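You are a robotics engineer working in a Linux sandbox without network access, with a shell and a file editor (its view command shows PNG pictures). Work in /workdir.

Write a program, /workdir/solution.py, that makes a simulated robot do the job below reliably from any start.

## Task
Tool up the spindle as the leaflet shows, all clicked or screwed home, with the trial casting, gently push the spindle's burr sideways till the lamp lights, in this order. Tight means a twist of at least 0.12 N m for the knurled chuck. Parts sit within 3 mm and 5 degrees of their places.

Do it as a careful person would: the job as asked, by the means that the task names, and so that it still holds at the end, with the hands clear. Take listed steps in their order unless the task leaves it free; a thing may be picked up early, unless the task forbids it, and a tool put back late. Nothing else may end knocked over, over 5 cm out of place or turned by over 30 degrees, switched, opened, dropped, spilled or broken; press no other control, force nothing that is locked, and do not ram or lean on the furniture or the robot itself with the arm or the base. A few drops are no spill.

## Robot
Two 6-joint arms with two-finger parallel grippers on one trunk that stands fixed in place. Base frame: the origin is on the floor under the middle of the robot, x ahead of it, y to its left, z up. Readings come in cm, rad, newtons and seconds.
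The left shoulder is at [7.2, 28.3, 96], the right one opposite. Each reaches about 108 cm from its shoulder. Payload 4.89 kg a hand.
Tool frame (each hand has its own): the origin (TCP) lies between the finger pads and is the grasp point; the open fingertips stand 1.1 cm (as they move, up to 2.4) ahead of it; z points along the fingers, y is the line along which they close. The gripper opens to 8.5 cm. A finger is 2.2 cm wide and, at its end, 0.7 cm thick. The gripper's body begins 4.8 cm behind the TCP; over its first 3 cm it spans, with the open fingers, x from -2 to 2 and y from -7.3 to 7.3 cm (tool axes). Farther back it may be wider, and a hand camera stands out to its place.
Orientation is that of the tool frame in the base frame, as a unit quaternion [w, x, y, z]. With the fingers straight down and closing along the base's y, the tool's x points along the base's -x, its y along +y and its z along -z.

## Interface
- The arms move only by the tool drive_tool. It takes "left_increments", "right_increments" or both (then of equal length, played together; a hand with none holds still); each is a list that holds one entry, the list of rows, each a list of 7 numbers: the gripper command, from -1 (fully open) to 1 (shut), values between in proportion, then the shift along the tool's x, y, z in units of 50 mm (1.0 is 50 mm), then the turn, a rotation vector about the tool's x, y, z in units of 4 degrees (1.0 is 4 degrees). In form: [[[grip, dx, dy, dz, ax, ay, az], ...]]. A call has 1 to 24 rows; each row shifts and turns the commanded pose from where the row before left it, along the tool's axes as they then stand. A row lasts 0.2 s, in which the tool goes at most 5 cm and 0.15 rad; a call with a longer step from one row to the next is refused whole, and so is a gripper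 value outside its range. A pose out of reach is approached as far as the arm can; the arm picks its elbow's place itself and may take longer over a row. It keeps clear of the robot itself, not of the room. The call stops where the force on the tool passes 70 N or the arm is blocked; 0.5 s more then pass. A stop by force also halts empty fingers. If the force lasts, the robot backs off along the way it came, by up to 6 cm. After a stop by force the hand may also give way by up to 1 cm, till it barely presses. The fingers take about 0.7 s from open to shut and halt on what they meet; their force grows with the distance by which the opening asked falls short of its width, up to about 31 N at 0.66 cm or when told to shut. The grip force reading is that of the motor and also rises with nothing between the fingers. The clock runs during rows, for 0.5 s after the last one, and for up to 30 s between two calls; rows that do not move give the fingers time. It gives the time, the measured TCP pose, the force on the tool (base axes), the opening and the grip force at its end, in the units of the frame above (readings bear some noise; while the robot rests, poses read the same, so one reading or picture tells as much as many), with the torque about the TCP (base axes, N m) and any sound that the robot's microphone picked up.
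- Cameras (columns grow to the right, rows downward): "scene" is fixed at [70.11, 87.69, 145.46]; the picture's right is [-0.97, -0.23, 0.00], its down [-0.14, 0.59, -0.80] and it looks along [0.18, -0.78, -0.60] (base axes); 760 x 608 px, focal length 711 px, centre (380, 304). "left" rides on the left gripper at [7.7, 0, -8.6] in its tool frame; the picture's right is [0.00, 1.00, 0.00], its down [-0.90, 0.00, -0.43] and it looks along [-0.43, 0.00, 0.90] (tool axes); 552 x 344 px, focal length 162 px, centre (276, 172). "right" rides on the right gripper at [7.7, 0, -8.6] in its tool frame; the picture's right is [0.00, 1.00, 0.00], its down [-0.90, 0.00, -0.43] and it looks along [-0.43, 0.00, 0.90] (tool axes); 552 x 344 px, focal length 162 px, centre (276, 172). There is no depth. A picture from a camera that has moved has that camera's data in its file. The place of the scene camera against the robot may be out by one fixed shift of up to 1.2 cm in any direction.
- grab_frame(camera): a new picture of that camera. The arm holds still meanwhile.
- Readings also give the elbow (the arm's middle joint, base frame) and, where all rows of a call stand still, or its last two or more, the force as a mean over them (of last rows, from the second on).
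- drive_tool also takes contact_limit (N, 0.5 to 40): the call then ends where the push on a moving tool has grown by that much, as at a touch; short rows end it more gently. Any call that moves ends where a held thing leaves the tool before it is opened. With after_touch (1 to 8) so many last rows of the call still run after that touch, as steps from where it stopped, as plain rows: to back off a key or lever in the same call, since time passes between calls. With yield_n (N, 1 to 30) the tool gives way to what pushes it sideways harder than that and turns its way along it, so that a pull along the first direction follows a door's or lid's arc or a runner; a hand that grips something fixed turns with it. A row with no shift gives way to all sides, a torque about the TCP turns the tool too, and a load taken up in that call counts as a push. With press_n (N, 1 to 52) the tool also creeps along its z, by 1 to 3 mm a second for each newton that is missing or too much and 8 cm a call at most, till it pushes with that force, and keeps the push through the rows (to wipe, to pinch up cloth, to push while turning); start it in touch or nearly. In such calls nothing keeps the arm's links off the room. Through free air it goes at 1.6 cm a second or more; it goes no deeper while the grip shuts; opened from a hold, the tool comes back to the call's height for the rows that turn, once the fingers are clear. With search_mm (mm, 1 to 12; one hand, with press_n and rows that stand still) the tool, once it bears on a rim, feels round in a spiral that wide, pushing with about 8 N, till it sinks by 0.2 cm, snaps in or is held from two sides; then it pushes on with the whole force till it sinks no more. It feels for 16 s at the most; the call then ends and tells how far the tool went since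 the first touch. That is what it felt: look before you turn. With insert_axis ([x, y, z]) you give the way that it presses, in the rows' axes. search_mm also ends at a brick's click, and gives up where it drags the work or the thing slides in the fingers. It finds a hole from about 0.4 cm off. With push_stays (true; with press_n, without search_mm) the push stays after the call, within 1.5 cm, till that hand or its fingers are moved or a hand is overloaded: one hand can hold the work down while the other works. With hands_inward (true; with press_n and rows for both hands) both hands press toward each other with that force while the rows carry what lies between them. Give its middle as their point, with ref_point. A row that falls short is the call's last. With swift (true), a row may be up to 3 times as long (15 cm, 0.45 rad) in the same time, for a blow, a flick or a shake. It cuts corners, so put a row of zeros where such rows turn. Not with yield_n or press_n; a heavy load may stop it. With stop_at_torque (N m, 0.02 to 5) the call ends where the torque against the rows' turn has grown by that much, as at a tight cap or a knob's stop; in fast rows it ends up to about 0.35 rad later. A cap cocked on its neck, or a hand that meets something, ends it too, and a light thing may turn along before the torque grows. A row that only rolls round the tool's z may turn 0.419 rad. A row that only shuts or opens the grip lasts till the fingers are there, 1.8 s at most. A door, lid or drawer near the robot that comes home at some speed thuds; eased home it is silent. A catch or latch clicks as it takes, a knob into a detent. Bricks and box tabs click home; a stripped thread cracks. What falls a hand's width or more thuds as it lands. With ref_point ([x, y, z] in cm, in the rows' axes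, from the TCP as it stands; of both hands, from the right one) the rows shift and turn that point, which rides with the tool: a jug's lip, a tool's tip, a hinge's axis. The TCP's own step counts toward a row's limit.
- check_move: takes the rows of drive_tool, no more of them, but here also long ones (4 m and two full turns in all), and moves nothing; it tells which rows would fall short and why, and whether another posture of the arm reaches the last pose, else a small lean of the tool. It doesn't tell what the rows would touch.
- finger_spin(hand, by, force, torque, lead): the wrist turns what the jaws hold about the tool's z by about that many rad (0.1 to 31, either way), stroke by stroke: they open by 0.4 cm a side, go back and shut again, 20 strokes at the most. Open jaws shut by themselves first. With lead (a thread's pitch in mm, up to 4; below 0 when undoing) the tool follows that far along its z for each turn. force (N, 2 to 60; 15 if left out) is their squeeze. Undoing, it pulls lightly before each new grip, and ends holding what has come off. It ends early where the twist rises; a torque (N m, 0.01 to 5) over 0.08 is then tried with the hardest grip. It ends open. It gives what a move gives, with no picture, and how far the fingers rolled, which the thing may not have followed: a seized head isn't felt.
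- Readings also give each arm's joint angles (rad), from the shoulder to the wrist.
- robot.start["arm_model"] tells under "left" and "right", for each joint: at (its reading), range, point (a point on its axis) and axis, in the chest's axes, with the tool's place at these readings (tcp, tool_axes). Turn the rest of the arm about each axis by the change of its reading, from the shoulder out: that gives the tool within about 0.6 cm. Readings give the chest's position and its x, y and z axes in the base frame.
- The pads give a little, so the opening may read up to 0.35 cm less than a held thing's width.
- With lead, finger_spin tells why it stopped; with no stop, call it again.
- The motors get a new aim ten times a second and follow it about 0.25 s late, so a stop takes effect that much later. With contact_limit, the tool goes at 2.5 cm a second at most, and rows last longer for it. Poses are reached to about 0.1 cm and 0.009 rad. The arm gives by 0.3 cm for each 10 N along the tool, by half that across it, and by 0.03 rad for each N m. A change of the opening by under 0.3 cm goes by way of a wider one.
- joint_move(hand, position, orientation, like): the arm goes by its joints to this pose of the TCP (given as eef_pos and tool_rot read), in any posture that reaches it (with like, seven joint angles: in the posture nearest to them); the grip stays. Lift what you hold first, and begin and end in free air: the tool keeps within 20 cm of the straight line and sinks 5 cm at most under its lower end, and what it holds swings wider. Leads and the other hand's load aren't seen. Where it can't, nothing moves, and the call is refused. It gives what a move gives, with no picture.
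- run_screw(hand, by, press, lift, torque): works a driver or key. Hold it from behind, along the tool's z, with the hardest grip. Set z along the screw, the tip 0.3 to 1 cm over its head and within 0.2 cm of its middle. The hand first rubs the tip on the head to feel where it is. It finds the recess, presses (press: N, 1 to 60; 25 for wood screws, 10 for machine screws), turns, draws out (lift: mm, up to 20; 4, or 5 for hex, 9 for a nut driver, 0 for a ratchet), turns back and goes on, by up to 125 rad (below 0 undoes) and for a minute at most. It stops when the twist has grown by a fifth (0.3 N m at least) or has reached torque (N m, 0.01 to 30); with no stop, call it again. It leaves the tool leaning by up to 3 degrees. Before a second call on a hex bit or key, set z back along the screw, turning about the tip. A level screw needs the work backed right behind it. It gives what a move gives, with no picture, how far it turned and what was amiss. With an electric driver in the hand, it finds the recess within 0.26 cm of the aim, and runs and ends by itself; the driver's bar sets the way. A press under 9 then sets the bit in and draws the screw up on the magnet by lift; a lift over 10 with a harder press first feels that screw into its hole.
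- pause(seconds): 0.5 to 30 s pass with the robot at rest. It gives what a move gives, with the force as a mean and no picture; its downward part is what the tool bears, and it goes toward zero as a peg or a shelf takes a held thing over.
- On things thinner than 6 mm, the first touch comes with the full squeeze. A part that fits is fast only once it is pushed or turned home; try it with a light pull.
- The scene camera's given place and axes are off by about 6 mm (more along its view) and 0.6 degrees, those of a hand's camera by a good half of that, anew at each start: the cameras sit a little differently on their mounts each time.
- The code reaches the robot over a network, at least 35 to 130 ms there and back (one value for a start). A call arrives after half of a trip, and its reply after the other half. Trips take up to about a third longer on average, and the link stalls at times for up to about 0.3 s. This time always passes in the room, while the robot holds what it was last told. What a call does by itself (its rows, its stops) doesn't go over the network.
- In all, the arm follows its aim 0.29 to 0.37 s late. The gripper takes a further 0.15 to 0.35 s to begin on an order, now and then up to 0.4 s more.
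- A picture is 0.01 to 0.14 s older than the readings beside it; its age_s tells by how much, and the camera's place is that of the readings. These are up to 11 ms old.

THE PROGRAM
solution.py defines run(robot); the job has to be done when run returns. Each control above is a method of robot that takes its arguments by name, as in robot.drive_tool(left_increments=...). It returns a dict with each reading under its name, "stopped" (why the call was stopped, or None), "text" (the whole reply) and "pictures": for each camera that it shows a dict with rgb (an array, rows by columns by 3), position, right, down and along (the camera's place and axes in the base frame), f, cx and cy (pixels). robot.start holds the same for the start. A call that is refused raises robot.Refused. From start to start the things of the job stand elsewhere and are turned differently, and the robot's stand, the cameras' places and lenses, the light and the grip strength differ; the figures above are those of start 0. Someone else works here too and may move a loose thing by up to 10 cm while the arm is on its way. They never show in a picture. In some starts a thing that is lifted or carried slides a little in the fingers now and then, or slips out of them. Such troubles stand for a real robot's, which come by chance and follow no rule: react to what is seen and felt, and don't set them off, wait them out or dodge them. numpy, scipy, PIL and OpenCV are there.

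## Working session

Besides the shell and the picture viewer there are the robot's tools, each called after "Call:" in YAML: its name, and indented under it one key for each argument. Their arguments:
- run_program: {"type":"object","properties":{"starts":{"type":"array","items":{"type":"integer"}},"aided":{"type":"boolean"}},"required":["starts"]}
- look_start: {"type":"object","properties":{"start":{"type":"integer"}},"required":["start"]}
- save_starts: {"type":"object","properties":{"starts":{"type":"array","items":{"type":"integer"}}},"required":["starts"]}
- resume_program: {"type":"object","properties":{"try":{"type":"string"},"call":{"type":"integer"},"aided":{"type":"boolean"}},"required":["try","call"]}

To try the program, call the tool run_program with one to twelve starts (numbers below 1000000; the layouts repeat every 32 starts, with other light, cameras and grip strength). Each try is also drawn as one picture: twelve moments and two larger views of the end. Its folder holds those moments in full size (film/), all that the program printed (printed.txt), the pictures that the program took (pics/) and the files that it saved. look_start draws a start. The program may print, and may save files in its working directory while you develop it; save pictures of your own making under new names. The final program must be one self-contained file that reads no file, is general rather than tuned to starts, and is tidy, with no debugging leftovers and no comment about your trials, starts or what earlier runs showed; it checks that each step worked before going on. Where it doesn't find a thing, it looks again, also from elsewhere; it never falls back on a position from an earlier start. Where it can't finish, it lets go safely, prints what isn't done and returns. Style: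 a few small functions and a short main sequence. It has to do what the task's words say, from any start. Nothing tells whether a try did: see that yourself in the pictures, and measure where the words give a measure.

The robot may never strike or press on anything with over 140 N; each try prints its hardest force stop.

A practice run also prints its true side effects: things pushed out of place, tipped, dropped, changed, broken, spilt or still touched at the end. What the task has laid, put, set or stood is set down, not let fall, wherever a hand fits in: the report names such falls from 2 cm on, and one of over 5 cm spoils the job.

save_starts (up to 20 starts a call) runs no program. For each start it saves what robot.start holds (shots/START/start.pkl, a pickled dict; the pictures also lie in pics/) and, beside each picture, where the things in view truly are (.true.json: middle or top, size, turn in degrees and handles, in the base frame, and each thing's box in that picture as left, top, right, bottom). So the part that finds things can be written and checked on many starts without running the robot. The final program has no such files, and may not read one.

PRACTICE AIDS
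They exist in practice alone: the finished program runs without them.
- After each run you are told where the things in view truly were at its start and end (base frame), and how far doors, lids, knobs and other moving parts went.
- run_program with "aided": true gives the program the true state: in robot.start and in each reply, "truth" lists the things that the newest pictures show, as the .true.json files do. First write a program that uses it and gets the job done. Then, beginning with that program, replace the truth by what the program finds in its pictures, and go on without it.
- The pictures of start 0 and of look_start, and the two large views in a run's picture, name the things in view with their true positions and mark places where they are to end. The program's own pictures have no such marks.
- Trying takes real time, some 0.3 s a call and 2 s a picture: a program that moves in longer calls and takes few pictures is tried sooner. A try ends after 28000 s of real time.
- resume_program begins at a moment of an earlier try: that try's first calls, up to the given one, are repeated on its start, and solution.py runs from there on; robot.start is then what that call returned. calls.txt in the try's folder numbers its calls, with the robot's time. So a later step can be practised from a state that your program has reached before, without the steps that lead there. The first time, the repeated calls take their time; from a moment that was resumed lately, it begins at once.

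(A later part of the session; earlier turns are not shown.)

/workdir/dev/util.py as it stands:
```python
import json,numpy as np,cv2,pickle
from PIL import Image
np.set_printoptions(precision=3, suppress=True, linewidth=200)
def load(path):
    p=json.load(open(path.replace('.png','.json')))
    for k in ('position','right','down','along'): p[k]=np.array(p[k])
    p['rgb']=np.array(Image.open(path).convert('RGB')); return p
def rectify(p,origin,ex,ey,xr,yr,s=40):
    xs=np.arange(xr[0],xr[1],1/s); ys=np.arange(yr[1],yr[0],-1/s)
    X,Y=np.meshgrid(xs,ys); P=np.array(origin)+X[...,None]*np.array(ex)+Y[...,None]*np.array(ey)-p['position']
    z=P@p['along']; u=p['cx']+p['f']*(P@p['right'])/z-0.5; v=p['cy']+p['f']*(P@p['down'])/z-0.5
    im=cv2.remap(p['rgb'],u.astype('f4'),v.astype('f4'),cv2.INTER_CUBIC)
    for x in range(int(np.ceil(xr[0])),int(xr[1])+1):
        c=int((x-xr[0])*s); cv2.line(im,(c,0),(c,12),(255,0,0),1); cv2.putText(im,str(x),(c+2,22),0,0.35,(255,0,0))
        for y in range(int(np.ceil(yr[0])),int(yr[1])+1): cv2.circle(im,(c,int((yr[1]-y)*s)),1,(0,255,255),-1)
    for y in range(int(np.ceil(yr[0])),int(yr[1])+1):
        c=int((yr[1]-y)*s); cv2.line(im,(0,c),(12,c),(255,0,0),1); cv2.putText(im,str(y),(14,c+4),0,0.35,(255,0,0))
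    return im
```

View /workdir/dev/v.png

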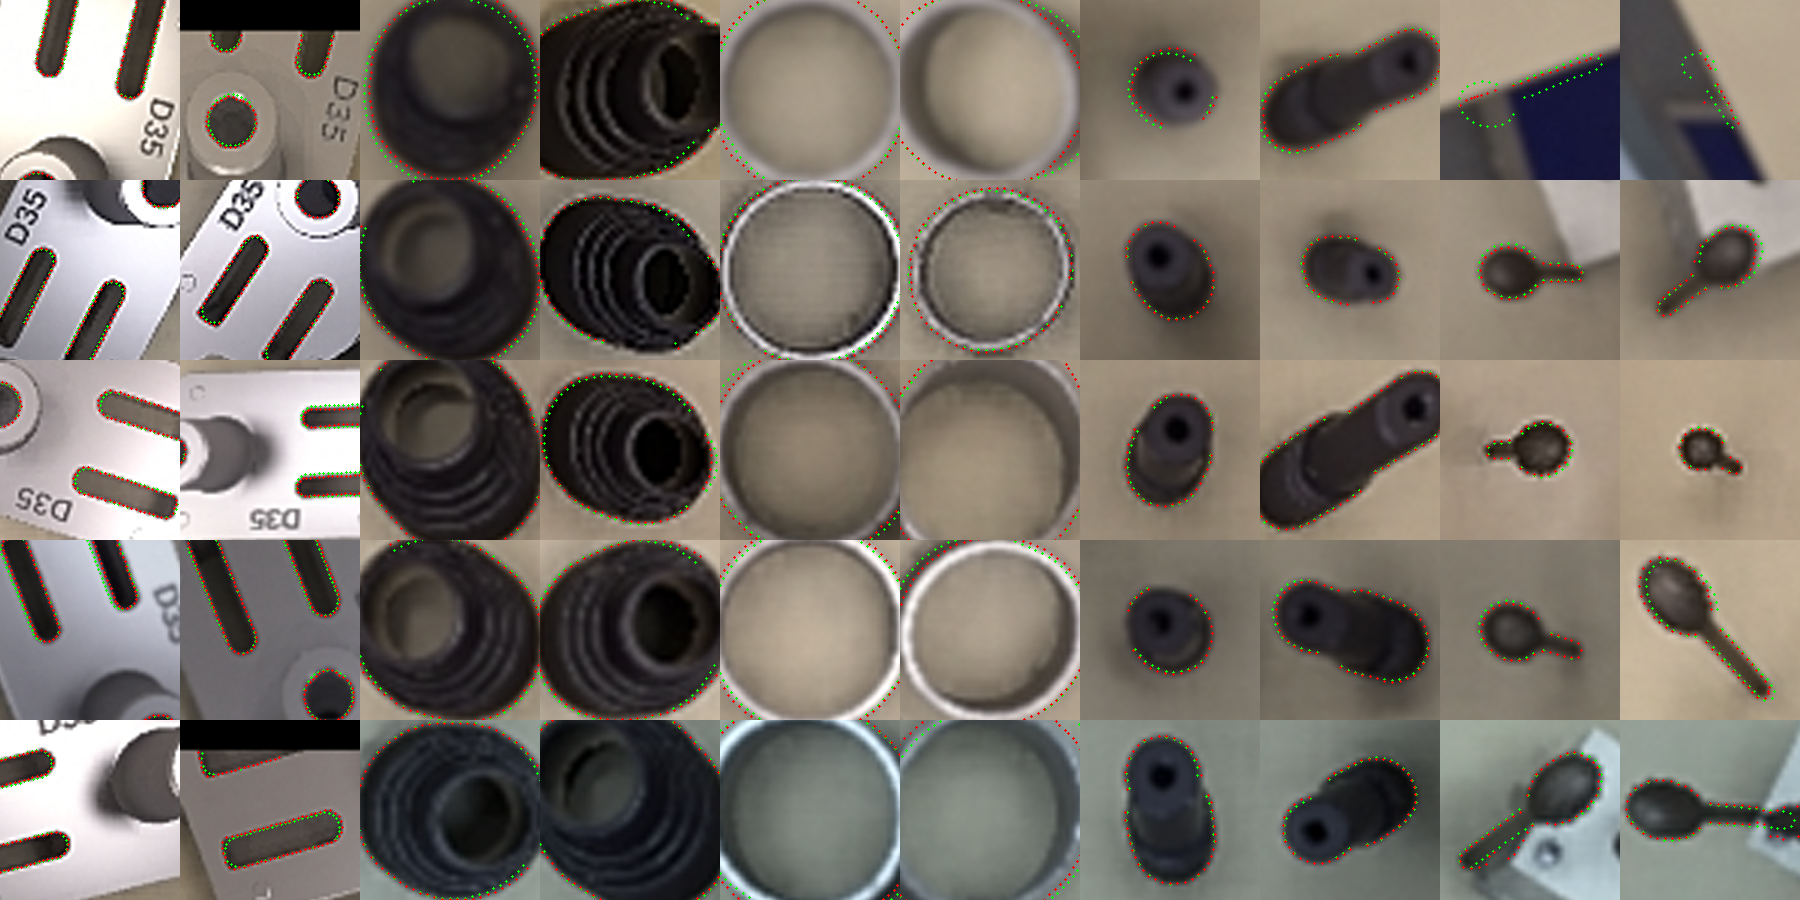

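```bash
cd /workdir && wc -l src/*.py dev/*.py && cat src/a_base.py src/b_arm.py src/c_view.py
```

```text
  144 src/a_base.py
   79 src/b_arm.py
   47 src/c_view.py
   72 src/d_find.py
  122 src/e_fit.py
  109 src/f_bench.py
   14 dev/e1.py
   16 dev/e10.py
   15 dev/e11.py
    4 dev/e12.py
    7 dev/e13.py
    8 dev/e14.py
   24 dev/e2.py
   28 dev/e3.py
   15 dev/e4.py
   20 dev/e5.py
    8 dev/e6.py
   29 dev/e7.py
    8 dev/e8.py
   21 dev/e9.py
   11 dev/fake.py
   83 dev/lib0.py
   16 dev/mont.py
   41 dev/off.py
   14 dev/s1.py
    7 dev/s2.py
   12 dev/t1.py
   22 dev/t2.py
   27 dev/t3.py
    8 dev/t4.py
   24 dev/t5.py
   17 dev/t6.py
   25 dev/t7.py
   11 dev/tab.py
   18 dev/util.py
 1126 total
"""Tool up the floating spindle (boot, ring, chuck, burr) and try it with the casting.

Lengths are in cm, forces in N, headings and tilts in degrees.
"""
from collections import namedtuple
from itertools import product

import cv2
import numpy as np
from scipy import ndimage
from scipy.optimize import least_squares
from scipy.spatial.transform import Rotation

UP = np.array([0.0, 0.0, 1.0])
BENCH_TOP = 74.0


class Trouble(Exception):
    """A step did not work."""


# ---------------------------------------------------------------- geometry

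def unit(v):
    return v / np.linalg.norm(v, axis=-1, keepdims=True)


def level(heading):
    """The horizontal unit vector with this heading."""
    h = np.radians(heading)
    return np.stack([np.cos(h), np.sin(h), 0 * h], axis=-1)


def bearing(v):
    return np.degrees(np.arctan2(v[1], v[0]))


def wrap(angle):
    return (angle + 180) % 360 - 180


def turned(rotvec):
    return Rotation.from_rotvec(rotvec).as_matrix()


class Frame(namedtuple("Frame", "p axes")):
    """Where a thing is: its origin, and its axes as columns."""

    def at(self, local):
        return self.p + np.asarray(local) @ self.axes.T

    def local(self, points):
        return (points - self.p) @ self.axes

    def carry(self, inner):
        return Frame(self.at(inner.p), self.axes @ inner.axes)

    def relative(self, outer):
        return Frame(self.local(outer.p), self.axes.T @ outer.axes)

    def nudged(self, step):
        """Shifted along and turned about its own axes."""
        return self.carry(Frame(step[:3], turned(step[3:6])))


def standing(p, heading=0.0):
    return Frame(np.asarray(p, float), turned(np.radians(heading) * UP))


class Pose(namedtuple("Pose", "p heading tilt")):
    """A pose of the TCP with level jaws: the camera is on the heading's side, and the fingers lean that way."""

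    @property
    def frame(self):
        (ch, ct), (sh, st) = np.cos(np.radians(self[1:])), np.sin(np.radians(self[1:]))
        return Frame(self.p, np.array([[ch * ct, sh, ch * st], [sh * ct, -ch, sh * st], [st, 0, -ct]]))

    def shifted(self, by):
        return self._replace(p=self.p + by)

    def at_height(self, z):
        return self.shifted((z - self.p[2]) * UP)


def line(start, goal, long_way=False, step=4.0):
    """The poses from start to goal, each one row from the last."""
    turn, lean = wrap(goal.heading - start.heading), goal.tilt - start.tilt
    turn -= np.copysign(360, turn) * long_way
    count = int(max(np.linalg.norm(goal.p - start.p) / step, np.hypot(turn, lean) / 7.5)) + 1
    return [Pose(start.p + s * (goal.p - start.p), start.heading + s * turn, start.tilt + s * lean)
            for s in np.arange(1, count + 1) / count]


# ---------------------------------------------------------------- shapes

# Each thing as rounded prisms over its foot: x, y, half length, half width, radius, bottom, top.
BULK = {name: np.array(prisms) for name, prisms in {
    "spindle": [(0, 0, 11, 7, 0, 0, 2.2), (6.4, -1.7, 3.3, 2.4, 0, 1.4, 3.8), (0, 0, 0, 0, 3.4, 1.4, 10.9),
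                (0, 0, 0, 0, 1.0, 10.9, 18.8)],
    "leaflet": [(0.62 * k, 0, 9.7 - 0.62 * k, 21, 0, 0, 2.65 * (k + 1)) for k in range(10)],
    "casting": [(0, 0, 7.5, 4, 1, 0, 1.6), (5, 0, 0, 0, 2.2, 0, 4.6)],
    "block": [(0, 0, 6.5, 2, 0, 0, 2.3), (-4, 0, 0, 0, 0.6, 0, 5.4), (4, 0, 0, 0, 0.6, 0, 5.4)],
    "boot": [(0, 0, 0, 0, 2.6, 0, 1.8), (0, 0, 0, 0, 2.0, 0, 3.2)],
    "ring": [(0, 0, 0, 0, 2.95, 0, 1.1)],
    "chuck": [(0, 0, 0, 0, 1.2, 0, 3.2)],
    "burr": [(0, 0, 0, 0, 0.3, 0, 3.2), (0, 0, 0, 0, 0.8, 3.2, 4.75)],
}.items()}


def distance(prisms, points):
    """From points to the nearest of the prisms."""
    points = points[..., None, :]
    side = np.linalg.norm(np.maximum(np.abs(points[..., :2] - prisms[:, :2]) - prisms[:, 2:4], 0), axis=-1)
    over = np.maximum(points[..., 2] - prisms[:, 6], prisms[:, 5] - points[..., 2])
    return np.hypot(np.maximum(side - prisms[:, 4], 0), np.maximum(over, 0)).min(axis=-1)


def corners(prism):
    x, y, length, width, radius, *heights = prism
    around = level(np.arange(15, 360, 30))
    outline = [x, y, 0] + np.sign(around) * [length, width, 0] + around * radius
    return np.vstack([outline + z * UP for z in heights])


def finger_reach(opening):
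    """How far the fingertips stand ahead of the TCP."""
    return np.sqrt(5.7 ** 2 - (opening / 2 - 0.63) ** 2) - 3.3


def finger_prisms(opening):
    """The fingers and their links in the tool's frame."""
    half, tip = opening / 2, finger_reach(opening)
    one = np.array([(0, half + 0.4, 1.1, 0.4, 0, tip - 1.5, tip), (0, half + 0.9, 1.1, 0.9, 0, tip - 4, tip - 1.5),
                    (0, half + 1.4, 1.5, 1.7, 0, tip - 6.2, tip - 4), (0, 0.5 * half + 2.9, 1.9, 3, 0, -8.5, tip - 6.2)])
    return np.vstack([one, one * [1, -1, 1, 1, 1, 1, 1], (0, 0, 2, 3.4, 0, -8.5, -5.6)])


def hand_spheres(opening):
    """The hand and its camera in the tool's frame, as x, y, z, radius; the fingertips come first."""
    half, tip = opening / 2, finger_reach(opening)
    one = [(x, half + 0.45, tip - back, 0.55) for back in (0.5, 1.4) for x in (-0.6, 0.6)]
    one += [(0, half + 0.9, tip - 2.8, 1.2), (0, half + 1.4, tip - 5, 1.7), (0, half / 2 + 3, -7.3, 2.3), (0, 1.2, -7.1, 2.3)]
    return np.array([(x, side * y, z, r) for x, y, z, r in one for side in (-1, 1)]
                    + [(0, 0, -11.5, 4.2), (0, 0, -16, 4.4), (0, 0, -20, 4.8), (8, 0, -9.8, 2.8), (5, 0, -12, 2)])


# ---------------------------------------------------------------- the arms

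class Arm:
    """One arm: its latest readings, its reach and its basic moves."""

    UPPER, FORE, OFFSET, WRIST, HAND = 42.5, 39.2, 13.4, 10.0, 24.2
    ROLL_LIMIT = 168

    def __init__(self, robot, side):
        self.robot, self.side, self.grip, self.heard = robot, side, 1.0, ""
        self.inward = 1 if side == "right" else -1
        self.base = np.add(robot.start["chest position"], robot.start["arm_model"][side]["point"][0])
        self.rest = Pose(np.array([48.0, -50.0 * self.inward, 112.0]), 180, 0)
        self.mount, self.bench_colour = np.zeros(6), None
        self.read(robot.start)

    def read(self, reply):
        w, x, y, z = reply[self.side + "_tool_rot"]
        self.frame = Frame(np.array(reply[self.side + "_eef_pos"]), Rotation.from_quat([x, y, z, w]).as_matrix())
        self.force = np.array(reply[self.side + "_ft_force"])
        self.opening = reply[self.side + "_grip_width"]
        self.stopped, self.text = reply["stopped"], reply["text"]
        self.heard += " ".join(line for line in self.text.splitlines() if line.startswith("heard"))

    @property
    def pose(self):
        p, axes = self.frame
        heading = bearing(np.cross(UP, axes[:, 1]))
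        return Pose(p, heading, np.degrees(np.arctan2(axes[:, 2] @ level(heading), -axes[2, 2])))

    def links(self, tool):
        """The elbow, the forearm's end and the wrist's two joints; None if the tool's frame is out of reach."""
        x, _, z = tool.axes.T
        outer = tool.p - self.HAND * z
        reach = outer - self.base
        swing = bearing(reach) - self.inward * np.degrees(np.arcsin(self.OFFSET / np.hypot(*reach[:2])))
        across = level(swing + 90)
        link = unit(np.cross(z, across))
        inner = outer - self.WRIST * link
        end = inner - self.inward * self.OFFSET * across
        span = np.linalg.norm(end - self.base)
        roll = np.degrees(np.arccos(np.clip(-link @ x, -1, 1)))
        if abs(z @ across) > 0.9 or not 30 < span < self.UPPER + self.FORE - 0.8 or roll > self.ROLL_LIMIT:
            return None
        along = (self.UPPER ** 2 - self.FORE ** 2 + span ** 2) / (2 * span)
        way = (end - self.base) / span
        return self.base + along * way + np.sqrt(self.UPPER ** 2 - along ** 2) * np.cross(way, across), end, inner, outer

    def call(self, control, **arguments):
        self.read(getattr(self.robot, control)(**arguments))

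    def drive(self, rows, **how):
        for first in range(0, len(rows), 24):
            self.call("drive_tool", **{self.side + "_increments": [rows[first:first + 24]]}, **how)
            if self.stopped:
                break

    def follow(self, poses, **how):
        frames = [self.frame] + [pose.frame for pose in poses]
        steps = [a.relative(b) for a, b in zip(frames, frames[1:])]
        self.drive([np.r_[self.grip, p / 5, Rotation.from_matrix(axes).as_rotvec(degrees=True) / 4].tolist()
                    for p, axes in steps], **how)

    def hold_still(self, rows=1, **how):
        self.drive([[self.grip] + [0.0] * 6] * rows, **how)

    def jaws(self, opening):
        self.grip = float(np.clip(1 - opening / 4.25, -1, 1))
        self.hold_still()

    def settle(self, pose):
        """A short and exact move through free air."""
        x, y, z, w = Rotation.from_matrix(pose.frame.axes).as_quat().tolist()
        self.call("joint_move", hand=self.side, position=pose.p.tolist(), orientation=[w, x, y, z])

    def look(self):
        return View(self, self.robot.grab_frame(camera=self.side)["pictures"][self.side])


# ---------------------------------------------------------------- pictures

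def sample(image, pixels):
    flat = pixels.reshape(-1, pixels.shape[-2], 2).astype(np.float32)
    return cv2.remap(image, flat, None, cv2.INTER_LINEAR).reshape(pixels.shape[:-1] + image.shape[2:])


def grid(low, high, cell):
    x, y = np.meshgrid(*(np.arange(a, b, cell) for a, b in zip(low, high)), indexing="ij")
    return np.dstack([x, y, np.full_like(x, BENCH_TOP)])


class View:
    """A picture from a hand's camera, with its colours taken relative to the bench top's."""

    def __init__(self, arm, picture):
        axes = np.column_stack([picture[key] for key in ("right", "down", "along")])
        self.arm, self.tool, self.given = arm, arm.frame, Frame(np.array(picture["position"]), axes)
        self.f, self.centre = picture["f"], np.array([picture["cx"], picture["cy"]]) - 0.5
        rgb = picture["rgb"].astype(np.float32) + 4
        self.free = self.without(np.ones(rgb.shape[:2], np.float32), finger_prisms(arm.opening), arm.frame, 3)
        if arm.bench_colour is None:
            pixels = self.project(grid([70, -40], [110, 45], 1.0))
            arm.bench_colour = np.median(sample(rgb, pixels)[sample(self.free, pixels) > 0.9], axis=0)
        red, green, blue = cv2.GaussianBlur(rgb / arm.bench_colour, (0, 0), 0.6).transpose(2, 0, 1)
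        self.dark = np.maximum(1 - (red + green + blue) / 3, 0)
        self.cool = np.clip((blue - red) / (blue + red) / 0.15, -0.3, 1.3)
        self.pale = np.clip(self.cool, 0, 0.6) * np.clip(2.4 - 4 * self.dark, 0, 1) / 0.6
        self.green = green - (red + blue) / 2

    def project(self, points, mount=None):
        local = self.given.nudged(self.arm.mount if mount is None else mount).local(points)
        return self.centre + self.f * local[..., :2] / np.maximum(local[..., 2:], 0.5)

    def shows(self, point):
        return sample(self.free, self.project(point + 1.5 * level(np.arange(0, 360, 60)))).min() > 0.9

    def without(self, mask, prisms, frame, margin):
        """The mask less the pixels that these prisms cover."""
        mask = mask.copy()
        for prism in prisms:
            hull = cv2.convexHull(self.project(frame.at(corners(prism))).round().astype(np.int32))
            cv2.fillConvexPoly(mask, hull, 0)
            cv2.polylines(mask, [hull], True, 0, 2 * margin)
        return mask
```

```bash
cd /workdir && cat src/d_find.py src/e_fit.py
```

```text
# ---------------------------------------------------------------- finding things on the bench

CELL = 0.25
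MAP = grid([56, -64], [126, 70], CELL)

# How each thing looks from above: a colour feature, the heights and headings to try, the least score, and
# patches (weight, x, y, half length, half width, radius) painted over one another.
Pattern = namedtuple("Pattern", "feature heights headings least patches")
PATTERNS = {
    "spindle": Pattern("pale", [1.2], range(0, 360, 4), 0.4,
                       [(-1, 0, 0, 11, 7, 2), (1, 0, 0, 11, 7, 0), (-2, 0, 0, 0, 0, 3), (-3, 7.3, -1, 2, 1.2, 0)]),
    "casting": Pattern("pale", [1.5], range(0, 360, 4), 0.4,
                       [(-1, 0, 0, 7.5, 4, 2.5), (1, 1.1, 0, 6.4, 4, 1), (1, -6, 3.1, 1.5, 0.9, 1),
                        (-3, -2.55, 2, 2, 0, 0.7), (-3, -2.55, -2, 2, 0, 0.7)]),
    "leaflet": Pattern("cool", [0.2], range(-60, 61, 3), 0.2, [(-1, -10, 0, 3, 24, 0), (1, -4.7, 0, 5, 21, 0)]),
    "boot": Pattern("dark", [1.5], [0], 0.35, [(-1, 0, 0, 0, 0, 4), (0, 0, 0, 0, 0, 2.8), (1, 0, 0, 0, 0, 2.3)]),
    "block": Pattern("pale", [2.2], range(0, 180, 4), 0.3, [(-1, 0, 0, 6.5, 2, 1.5), (1, 0, 0, 6.5, 2, 0)]),
    "ring": Pattern("cool", [0.7], [0], 0.12, [(-1, 0, 0, 0, 0, 4), (1, 0, 0, 0, 0, 3.05), (-1, 0, 0, 0, 0, 2.5)]),
    "chuck": Pattern("dark", [1.4], [0], 0.3, [(-1, 0, 0, 0, 0, 2.8), (0, 0, 0, 0, 0, 1.7), (1, 0, 0, 0, 0, 1.2)]),
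    "burr": Pattern("dark", [0.8, 1.8, 2.9, 3.95], [0], 0.2,
                    [(-1, 0, 0, 0, 0, 1.6), (0, 0, 0, 0, 0, 1.0), (1, 0, 0, 0, 0, 0.75)]),
}


def blend(views, masks, feature, points):
    """A colour feature at these points, over all views that show them; near and steep views count most."""
    total, weight = 0, 0.05
    for view, mask in zip(views, masks):
        pixels, way = view.project(points), view.given.p - points
        share = sample(mask, pixels) * (25 * way[..., 2] / (way ** 2).sum(axis=-1)) ** 2
        total, weight = total + share * sample(getattr(view, feature), pixels), weight + share
    return total / weight


def bench_area(views):
    """The cells of the map that lie on the bench top."""
    cool = blend(views, [view.free for view in views], "cool", MAP)
    labels, _ = ndimage.label(ndimage.binary_erosion((cool < 0.15) & (cool != 0), iterations=4))
    cells = np.argwhere(labels == np.bincount(labels[labels > 0]).argmax())[:, ::-1].astype(np.int32)
    return cv2.fillConvexPoly(np.zeros(MAP.shape[:2], np.uint8), cv2.convexHull(cells), 1) > 0


def kernel(patches, heading):
    half = np.ceil(max(np.hypot(abs(x) + a, abs(y) + b) + r for _, x, y, a, b, r in patches))
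    cells = standing([0, 0, BENCH_TOP], heading).local(grid([-half] * 2, [half + CELL / 2] * 2, CELL))
    weights = np.zeros(cells.shape[:2])
    for weight, *shape in patches:
        weights[distance(np.array([shape + [0, 0]]), cells) == 0] = weight
    return weights / np.where(weights > 0, weights[weights > 0].sum(), -weights[weights < 0].sum())


def spot(name, views, area, known):
    """Where the thing's pattern fits best among the pixels that no known thing explains; None if it fits nowhere."""
    pattern, masks = PATTERNS[name], [view.free for view in views]
    for other, frame in known.items():
        pale_base = pattern.feature == "dark" and other in ("spindle", "block")
        masks = [view.without(mask, BULK[other][int(pale_base):], frame, 1) for view, mask in zip(views, masks)]
    least, found = pattern.least, None
    for height in pattern.heights:
        layer = blend(views, masks, pattern.feature, MAP + height * UP) * area
        for heading in pattern.headings:
            score = cv2.filter2D(layer, -1, kernel(pattern.patches, heading)) * area
            cell = np.unravel_index(score.argmax(), score.shape)
            if score[cell] > least:
                least, found = score[cell], standing(MAP[cell], heading)
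    DEBUG[name] = least
    return found


DEBUG = {}


# ---------------------------------------------------------------- fitting outlines to edges

def circles(*profile, x=0.0, y=0.0):
    """Points on level circles (radius, height) about (x, y)."""
    return np.vstack([[x, y, height] + radius * level(np.arange(0, 360, 10)) for radius, height in profile])


# Convex solids whose outlines show as a step in a colour feature, between two heights.
Solid = namedtuple("Solid", "points feature low high", defaults=[-1, 99])
SOLIDS = {
    "spindle": [Solid(np.array(list(product((-11, 11), (-7, 7), (0, 1.4)))), "cool", 1.39),
                Solid(circles((3.35, 1.4), (3.35, 2)), "dark", 1, 1.5),
                Solid(circles((2.9, 8.9), (2.9, 9.9)), "green", 9.89),
                Solid(circles((0.96, 11), (0.96, 17.9)), "dark", 12.5, 17.5)],
    "casting": [Solid(circles((0.95, 4.6), x=5), "dark")] + [
        Solid(np.vstack([circles((0.65, 1.5), x=x, y=y) for x in (-4.6, -0.5)]), "dark") for y in (-2, 2)],
    "boot": [Solid(circles((2.57, 0), (2.57, 1.2), (1.9, 2.0)), "dark"), Solid(circles((1.47, 2), (1.47, 3.2)), "dark")],
    "ring": [Solid(circles((2.92, 0), (2.92, 1.1)), "cool")],
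    "chuck": [Solid(circles((1.16, 0), (1.16, 1.1)), "dark"), Solid(circles((0.87, 1.1), (0.87, 3.15)), "dark")],
    "burr": [Solid(circles(*((0.73 * np.sin(a), 3.95 + 0.73 * np.cos(a)) for a in np.linspace(0, np.pi, 13))), "dark"),
             Solid(circles((0.25, 0), (0.25, 3.3)), "dark")],
}
Edges = namedtuple("Edges", "points normals pixels weights")


def outline(view, solid, frame):
    """Evenly spaced points of a solid's outline in its own frame, their pixels and their outward normals."""
    pixels = view.project(frame.at(solid.points)).astype(np.float32)
    ring = cv2.convexHull(pixels, returnPoints=False).ravel()
    ring = np.r_[ring, ring[0]]
    sides = np.diff(pixels[ring], axis=0)
    way = np.r_[0, np.linalg.norm(sides, axis=1).cumsum()]
    marks = np.linspace(0, way[-1], int(np.clip(way[-1] / 1.5, 12, 160)) + 1)[:-1] + 1e-3
    points = np.column_stack([np.interp(marks, way, column) for column in solid.points[ring].T])
    return points, view.project(frame.at(points)), unit(sides[np.searchsorted(way, marks) - 1])[:, ::-1] * [1, -1]


def edges(view, solids, frame, reach):
    """The outline's points that are in sight, each with the best edge within reach of it in the picture."""
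    outlines = [outline(view, solid, frame) for solid in solids]
    steps, found = np.arange(-reach - 1.5, reach + 1.6, 0.5), []
    for solid, (points, pixels, normals) in zip(solids, outlines):
        across = pixels[:, None] + steps[:, None] * normals[:, None]
        fall = -2 * np.gradient(sample(getattr(view, solid.feature), across), axis=1)
        peak = np.argmax((fall * (1 - 0.4 * (steps / steps[-1]) ** 2))[:, 3:-3], axis=1) + 3
        strength = fall[np.arange(len(peak)), peak]
        near = np.maximum(fall - strength[:, None] / 2, 0) * (np.abs(steps - steps[peak, None]) < 1.6)
        offset = (near * steps).sum(axis=1) / (near.sum(axis=1) + 1e-9)
        shown = (sample(view.free, across[:, 3:-3]).min(axis=1) > 0.9) & (solid.low < points[:, 2]) & (points[:, 2] < solid.high)
        for other, (_, rim, outward) in zip(solids, outlines):
            if other is not solid and other.feature == solid.feature:
                shown &= ((pixels[:, None] - rim) * outward).sum(axis=2).max(axis=1) > 1
        found.append(Edges(points, normals, pixels + offset[:, None] * normals, np.clip(strength / 0.08, 0, 1)))
        found[-1] = [column[shown] for column in found[-1]]
    return Edges(*map(np.concatenate, zip(*found)))


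def fit(views, solids, place, leeway, reaches=(6, 3, 2)):
    """The steps, each within about its leeway, for which place(steps, view) -> (frame, camera mount) puts the
    outlines on the pictures' edges; and the share of the outlines that then lies on an edge."""
    def misses(scaled):
        for view, found in zip(views, seen):
            frame, mount = place(scaled * leeway, view)
            yield ((view.project(frame.at(found.points), mount) - found.pixels) * found.normals).sum(axis=1)

    def misfit(scaled):
        return np.r_[weights * 0.1 * reach * np.arcsinh(np.concatenate(list(misses(scaled))) / (0.1 * reach)), 0.4 * scaled]

    scaled = np.zeros(len(leeway))
    for reach in reaches:
        seen = [edges(view, solids, place(scaled * leeway, view)[0], reach) for view in views]
        weights = np.concatenate([found.weights for found in seen])
        scaled = least_squares(misfit, scaled, max_nfev=12).x
    close = np.abs(np.concatenate(list(misses(scaled)))) < 0.8
    return scaled * leeway, (weights * close).sum() / (len(close) + 10)


def refined(name, views, frame, leeway, reaches=(6, 3, 2)):
    """A thing's frame after fitting it, shifted along and turned about the room's axes; and how well it fits."""
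    def place(steps, _=None):
        middle = frame.at(MIDDLE[name] * UP)
        return Frame(middle + steps[:3] + turned(steps[3:]) @ (frame.p - middle), turned(steps[3:]) @ frame.axes), None

    steps, share = fit(views, SOLIDS[name], place, np.array(leeway), reaches)
    return place(steps)[0], share


MIDDLE = {"casting": 0, "boot": 1.2, "ring": 0.55, "chuck": 1.4, "burr": 3.95}
ON_BENCH = [0.5, 0.5, 0, 0, 0, 0.05]
ANYHOW = [0.5, 0.5, 0.5, 0.3, 0.3, 0.3]


def locate(name, views, rough):
    """The exact frame of a thing near this rough one, standing or toppled; and how well it fits."""
    middle = rough.at(MIDDLE[name] * UP)
    views = sorted((view for view in views if view.shows(middle)), key=lambda view: np.linalg.norm(view.given.p - middle))[:4]
    if not views:
        return rough, 0.0
    best = refined(name, views, rough, ON_BENCH, (4, 3, 2))
    if best[1] > 0.75 or name == "casting":
        return best
    for lean, heading in product((20,) if name == "ring" else (50, 95), range(0, 360, 30)):
        axes = turned(np.radians(lean) * level(heading))
        lowest = min((solid.points @ axes[2]).min() for solid in SOLIDS[name])
        foot = (middle - MIDDLE[name] * axes[:, 2]) * [1, 1, 0] + (BENCH_TOP - lowest) * UP
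        frame, share = refined(name, views, Frame(foot, axes), ANYHOW, (4, 3, 2))
        if share - 0.08 > best[1] and frame.axes[2, 2] < 0.985:
            best = frame, share - 0.08
    return best


def calibrate(arm, views, spindle):
    """Find how the arm's camera sits on its mount, and the spindle's frame by this arm's readings."""
    def place(steps, _=None):
        return spindle.nudged([steps[6], steps[7], 0, 0, 0, steps[8]]), arm.mount + steps[:6]

    for reaches in ((6, 4), (3, 2), (2, 2)):
        steps, share = fit(views, SOLIDS["spindle"], place, np.array([0.4] * 3 + [0.01] * 3 + [0.6, 0.6, 0.05]), reaches)
        spindle, arm.mount = place(steps)
    return spindle, share
```

```bash
cd /workdir && cat src/f_bench.py dev/off.py dev/t7.py dev/s2.py dev/mont.py; ls runs
```

```text
# ---------------------------------------------------------------- moving about the bench

LENS = np.array([7.7, 0, -8.6])
HEADINGS = range(-180, 180, 10)


class Bench:
    """The two arms, and what is known of the things within their reach."""

    def __init__(self, robot):
        self.arms = [Arm(robot, "right"), Arm(robot, "left")]
        self.things, self.views, self.area = {}, [], None

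    def clearance(self, arm, pose, opening, ignore=()):
        """The least gap between the arm and the room; below zero if the pose is out of reach."""
        tool = pose.frame
        links = arm.links(tool)
        if links is None:
            return -1.0
        elbow, end, inner, outer = links
        hand = hand_spheres(opening)
        centres = np.vstack([tool.at(hand[:, :3]), outer, inner, (inner + end) / 2, np.linspace(end, elbow, 5)])
        radii = np.r_[hand[:, 3], 6.5, 6.5, 6, 7.5, [5.5] * 4]
        gaps = [(centres[:, 2] - radii)[10:] - BENCH_TOP + 0.5]
        gaps += [distance(BULK[name], frame.local(centres)) - radii for name, frame in self.things.items() if name not in ignore]
        return np.concatenate(gaps).min()

    def route(self, arm, start, goal):
        """Poses that lead up, across and to above the goal, as low and as straight as is free; None if there are none."""
        heights = np.arange(min(start.p[2], goal.p[2]), 117, 3)
        for pull, height, long_way in product((0, 12, 24), heights, (False, True)):
            first, last = (pose.at_height(max(height, pose.p[2])) for pose in (start, goal))
            near = [pose.shifted(pull * unit((arm.base - pose.p) * [1, 1, 0])) for pose in (first, last)]
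            across = line(*near, long_way)
            if pull:
                across = line(first, near[0]) + across + line(near[1], last)
            if all(self.clearance(arm, pose, arm.opening) > 2 for pose in across[::-1] + [first]):
                return line(start, first) + across
        return None

    def travel(self, arm, goal):
        """Take the arm to this pose, with the other arm out of the way."""
        for other in self.arms:
            if other is not arm and np.linalg.norm(other.frame.p - other.rest.p) > 3:
                self.move(other, other.rest)
        self.move(arm, goal)

    def move(self, arm, goal):
        poses = self.route(arm, arm.pose, goal)
        if poses is None:
            raise Trouble(f"the {arm.side} arm has no free way")
        arm.follow(poses)
        if not arm.stopped and poses[-1].p[2] > goal.p[2] + 0.5:
            arm.follow(line(arm.pose, poses[-1]) + line(poses[-1], goal))
        if arm.stopped or np.linalg.norm(arm.frame.p - goal.p) > 2:
            raise Trouble(f"the {arm.side} arm did not arrive ({arm.stopped})")

    def viewpoint(self, arm, point, heading, ahead, aside, heights, tilts):
        """The first free pose whose camera has the point so far ahead of it and to its left; None if none is."""
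        for height, tilt in product(heights, tilts):
            pose = Pose(np.zeros(3), heading, tilt)
            pose = pose.shifted(point - ahead * level(heading) - aside * level(heading + 90) + height * UP - pose.frame.at(LENS))
            if self.clearance(arm, pose, 0) > 3:
                return pose
        return None

    def view_from(self, arm, pose):
        self.travel(arm, pose)
        self.views.append(arm.look())


def effort(arm, pose):
    now = arm.pose
    return np.linalg.norm(pose.p - now.p) / 50 + abs(wrap(pose.heading - now.heading)) / 90


def first_look(bench):
    """Find the big things from high above."""
    for arm in bench.arms[::-1]:
        arm.follow(line(arm.pose, arm.rest))
    for arm in bench.arms:
        for y in (-28, -2):
            arm.follow(line(arm.pose, Pose(np.array([76, y * arm.inward + 5, 107]), 180, -12)))
            bench.views.append(arm.look())
        arm.follow(line(arm.pose, arm.rest))
    bench.area = bench_area(bench.views)
    for name in ("spindle", "casting", "leaflet"):
        bench.things[name] = spot(name, bench.views, bench.area, bench.things)
        print(name, bench.things[name].p, bearing(bench.things[name].axes[:, 0]), DEBUG[name])


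def circle_spindle(bench, arm):
    """Look at the spindle from sides as far apart as the arm's reach allows."""
    foot = bench.things["spindle"].p
    outward = bearing(foot - arm.base)
    for turn, ahead, aside in ((-35, 8, 3), (-35, 2, -8), (-90, 5, 6), (90, 5, -6), (35, 2, 8), (35, 8, -3)):
        headings = sorted(HEADINGS, key=lambda heading: abs(wrap(heading - outward - turn)))
        poses = (bench.viewpoint(arm, foot, heading, ahead, aside, (31, 35), (35, 45)) for heading in headings)
        bench.view_from(arm, next(filter(None, poses)))


def scan(bench, arm):
    spots = [(73, -20), (73, -38), (96, -38), (96, -15)] if arm.side == "right" else [(96, 10), (96, 32), (75, 32)]
    for x, y in spots:
        poses = [bench.viewpoint(arm, np.array([x, y, BENCH_TOP]), heading, 4, 0, (26, 32, 38), (20, 35, 50)) for heading in HEADINGS]
        if any(poses):
            bench.view_from(arm, min(filter(None, poses), key=lambda pose: effort(arm, pose) + pose.p[2] / 5 + pose.tilt / 30))
"offline helpers: fake arms and views from saved pictures"
import sys,glob,json,types,pickle,time
sys.path.insert(0,'/workdir/dev')
import numpy as np,cv2
from util import load,Image
def lib(parts='abcd'):
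    code=''.join(open(f).read() for f in sorted(glob.glob('/workdir/src/*.py')) if f.split('/')[-1][0] in parts)
    m=types.ModuleType('S'); exec(compile(code,'S','exec'),m.__dict__); return m
NOM=None
def views_of(S,files,opening=0.0,arms=None):
    st=pickle.load(open('/workdir/shots/0/start.pkl','rb'))
    rob=types.SimpleNamespace(start=st)
    if arms is None: arms={s:S.Arm(rob,s) for s in('left','right')}
    out=[]
    for f in files:
        side=f.split('_')[-1][:-4]; a=arms[side]; p=load(f)
        a0=S.Arm(rob,side); q=st['pictures'][side]
        lens=a0.frame.relative(S.Frame(np.array(q['position']),np.column_stack([q[k] for k in('right','down','along')])))
        cam=S.Frame(p['position'],np.column_stack([p[k] for k in('right','down','along')]))
        a.frame=cam.carry(lens.relative(S.Frame(np.zeros(3),np.eye(3)))); a.opening=opening
        v=S.View(a,p); v.file=f; v.raw=p['rgb']; out.append(v)
    return out,arms
def truth(start):
    T={}
    for f in glob.glob(f'/workdir/shots/{start%32}/pics/*.true.json'):
        for t in json.load(open(f))['things']: T[t['name']]=t
    return T
def overlay(S,v,solids,frame,reach=2,zoom=5,size=(180,130),feature=None,gain=1):
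    pts,n,tg,stg=S.edges(v,solids,frame,reach); stg=stg*0.08
    px=v.project(frame.at(pts)); c=(px.min(0)+px.max(0))/2 if len(px) else v.project(frame.p)
    o=c-np.array(size)/2
    M=np.array([[zoom,0,-o[0]*zoom],[0,zoom,-o[1]*zoom]],float)
    src=v.raw if feature is None else np.dstack([np.clip(getattr(v,feature)*200+40,0,255).astype('u1')]*3)
    im=cv2.warpAffine(np.clip(src*float(gain),0,255).astype('u1'),M,(size[0]*zoom,size[1]*zoom),flags=cv2.INTER_CUBIC)
    for a,b,s in zip(px,tg,stg):
        cv2.circle(im,tuple(((a-o)*zoom).round().astype(int)),1,(0,255,0),-1)
        if s>0.03: cv2.circle(im,tuple(((b-o)*zoom).round().astype(int)),1,(255,0,0),-1)
    return im
def sheet(ims,cols,out='/workdir/dev/v.png'):
    ims=list(ims)+[np.zeros_like(ims[0])]*(-len(ims)%cols)
    Image.fromarray(np.vstack([np.hstack(ims[i:i+cols]) for i in range(0,len(ims),cols)])).save(out)
from off import *
S=lib('abcde')
NAMES=dict(spindle='test spindle',casting='trial casting',boot='rubber boot',ring='clamp ring',chuck='knurled chuck',burr='round burr',leaflet='leaflet',block='')
ims=[]
for d in sys.argv[1:]:
    st=int(d.split('start')[1])
    V,arms=views_of(S,sorted(f for f in glob.glob(f'{d}/pics/*.png') if '000_' not in f)); T=truth(st)
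    t=time.time(); area=S.bench_area(V[:4]); known={}
    g=S.spot('spindle',V[:4],area,{})
    for side,arm in arms.items():
        sp,sh=S.calibrate(arm,[v for v in V if v.arm is arm][:8],g); print(st,side,sp.p[:2]-T['test spindle']['centre'][:2],round(sh,2))
    known['spindle']=sp
    for n in list(S.PATTERNS)[1:]:
        f=S.spot(n,V[4:] if n!='leaflet' else V[:4],area,known)
        if f is None: print(st,n,'none'); continue
        sh=0
        if n in S.SOLIDS:
            f,sh=S.locate(n,V,f)
            mid=f.at(S.MIDDLE[n]*S.UP)
            W=sorted((v for v in V if v.shows(mid)),key=lambda v:np.linalg.norm(v.given.p-mid))
            ims+=[overlay(S,v,S.SOLIDS[n],f,zoom=3 if n=='casting' else 5,size=(60,60) if n=='casting' else (36,36)) for v in W[:2]]
        known[n]=f; tr=T.get(NAMES[n])
        c=f.at([0,0,tr['size'][2]/2]) if tr else 0
        print(st,n,round(S.DEBUG[n],2),round(sh,2),f.p,'tilt',round(np.degrees(np.arccos(min(1,f.axes[2,2])))),round(S.bearing(f.axes[:,0]),1),(c-tr['centre'],tr['yaw'],tr['tilt']) if tr else '',round(time.time()-t,1))
sheet(ims,10)

def run(robot):
    bench = Bench(robot)
    first_look(bench)
    for arm in bench.arms:
        circle_spindle(bench, arm)
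        scan(bench, arm)
import sys,glob
from PIL import Image, ImageDraw
def mont(files,out,cols=3,scale=1.0,crop=None):
    ims=[]
    for f in files:
        im=Image.open(f).convert('RGB')
        if crop: im=im.crop(crop)
        im=im.resize((int(im.width*scale),int(im.height*scale)),Image.LANCZOS)
        ImageDraw.Draw(im).text((3,3),f.split('/')[-1],fill=(255,255,0)); ims.append(im)
    w=max(i.width for i in ims);h=max(i.height for i in ims)
    W=Image.new('RGB',(w*min(cols,len(ims)),h*((len(ims)+cols-1)//cols)))
    for i,im in enumerate(ims): W.paste(im,((i%cols)*w,(i//cols)*h))
    W.save(out)
if __name__=='__main__':
    cols=int(sys.argv[1]); sc=float(sys.argv[2]); crop=None if sys.argv[3]=='-' else tuple(map(int,sys.argv[3].split(',')))
    mont(sys.argv[4:],'dev/v.png',cols,sc,crop)
002_start1
004_start0
005_start1
006_start1
007_start1
008_start1
009_start1
010_start1
011_start1
012_start1
013_start1
014_start1
015_start1
016_start1
017_start1
018_start0
018_start1
018_start2
018_start3
019_start0
019_start2
019_start4
019_start6
020_start13
020_start16
020_start2
```

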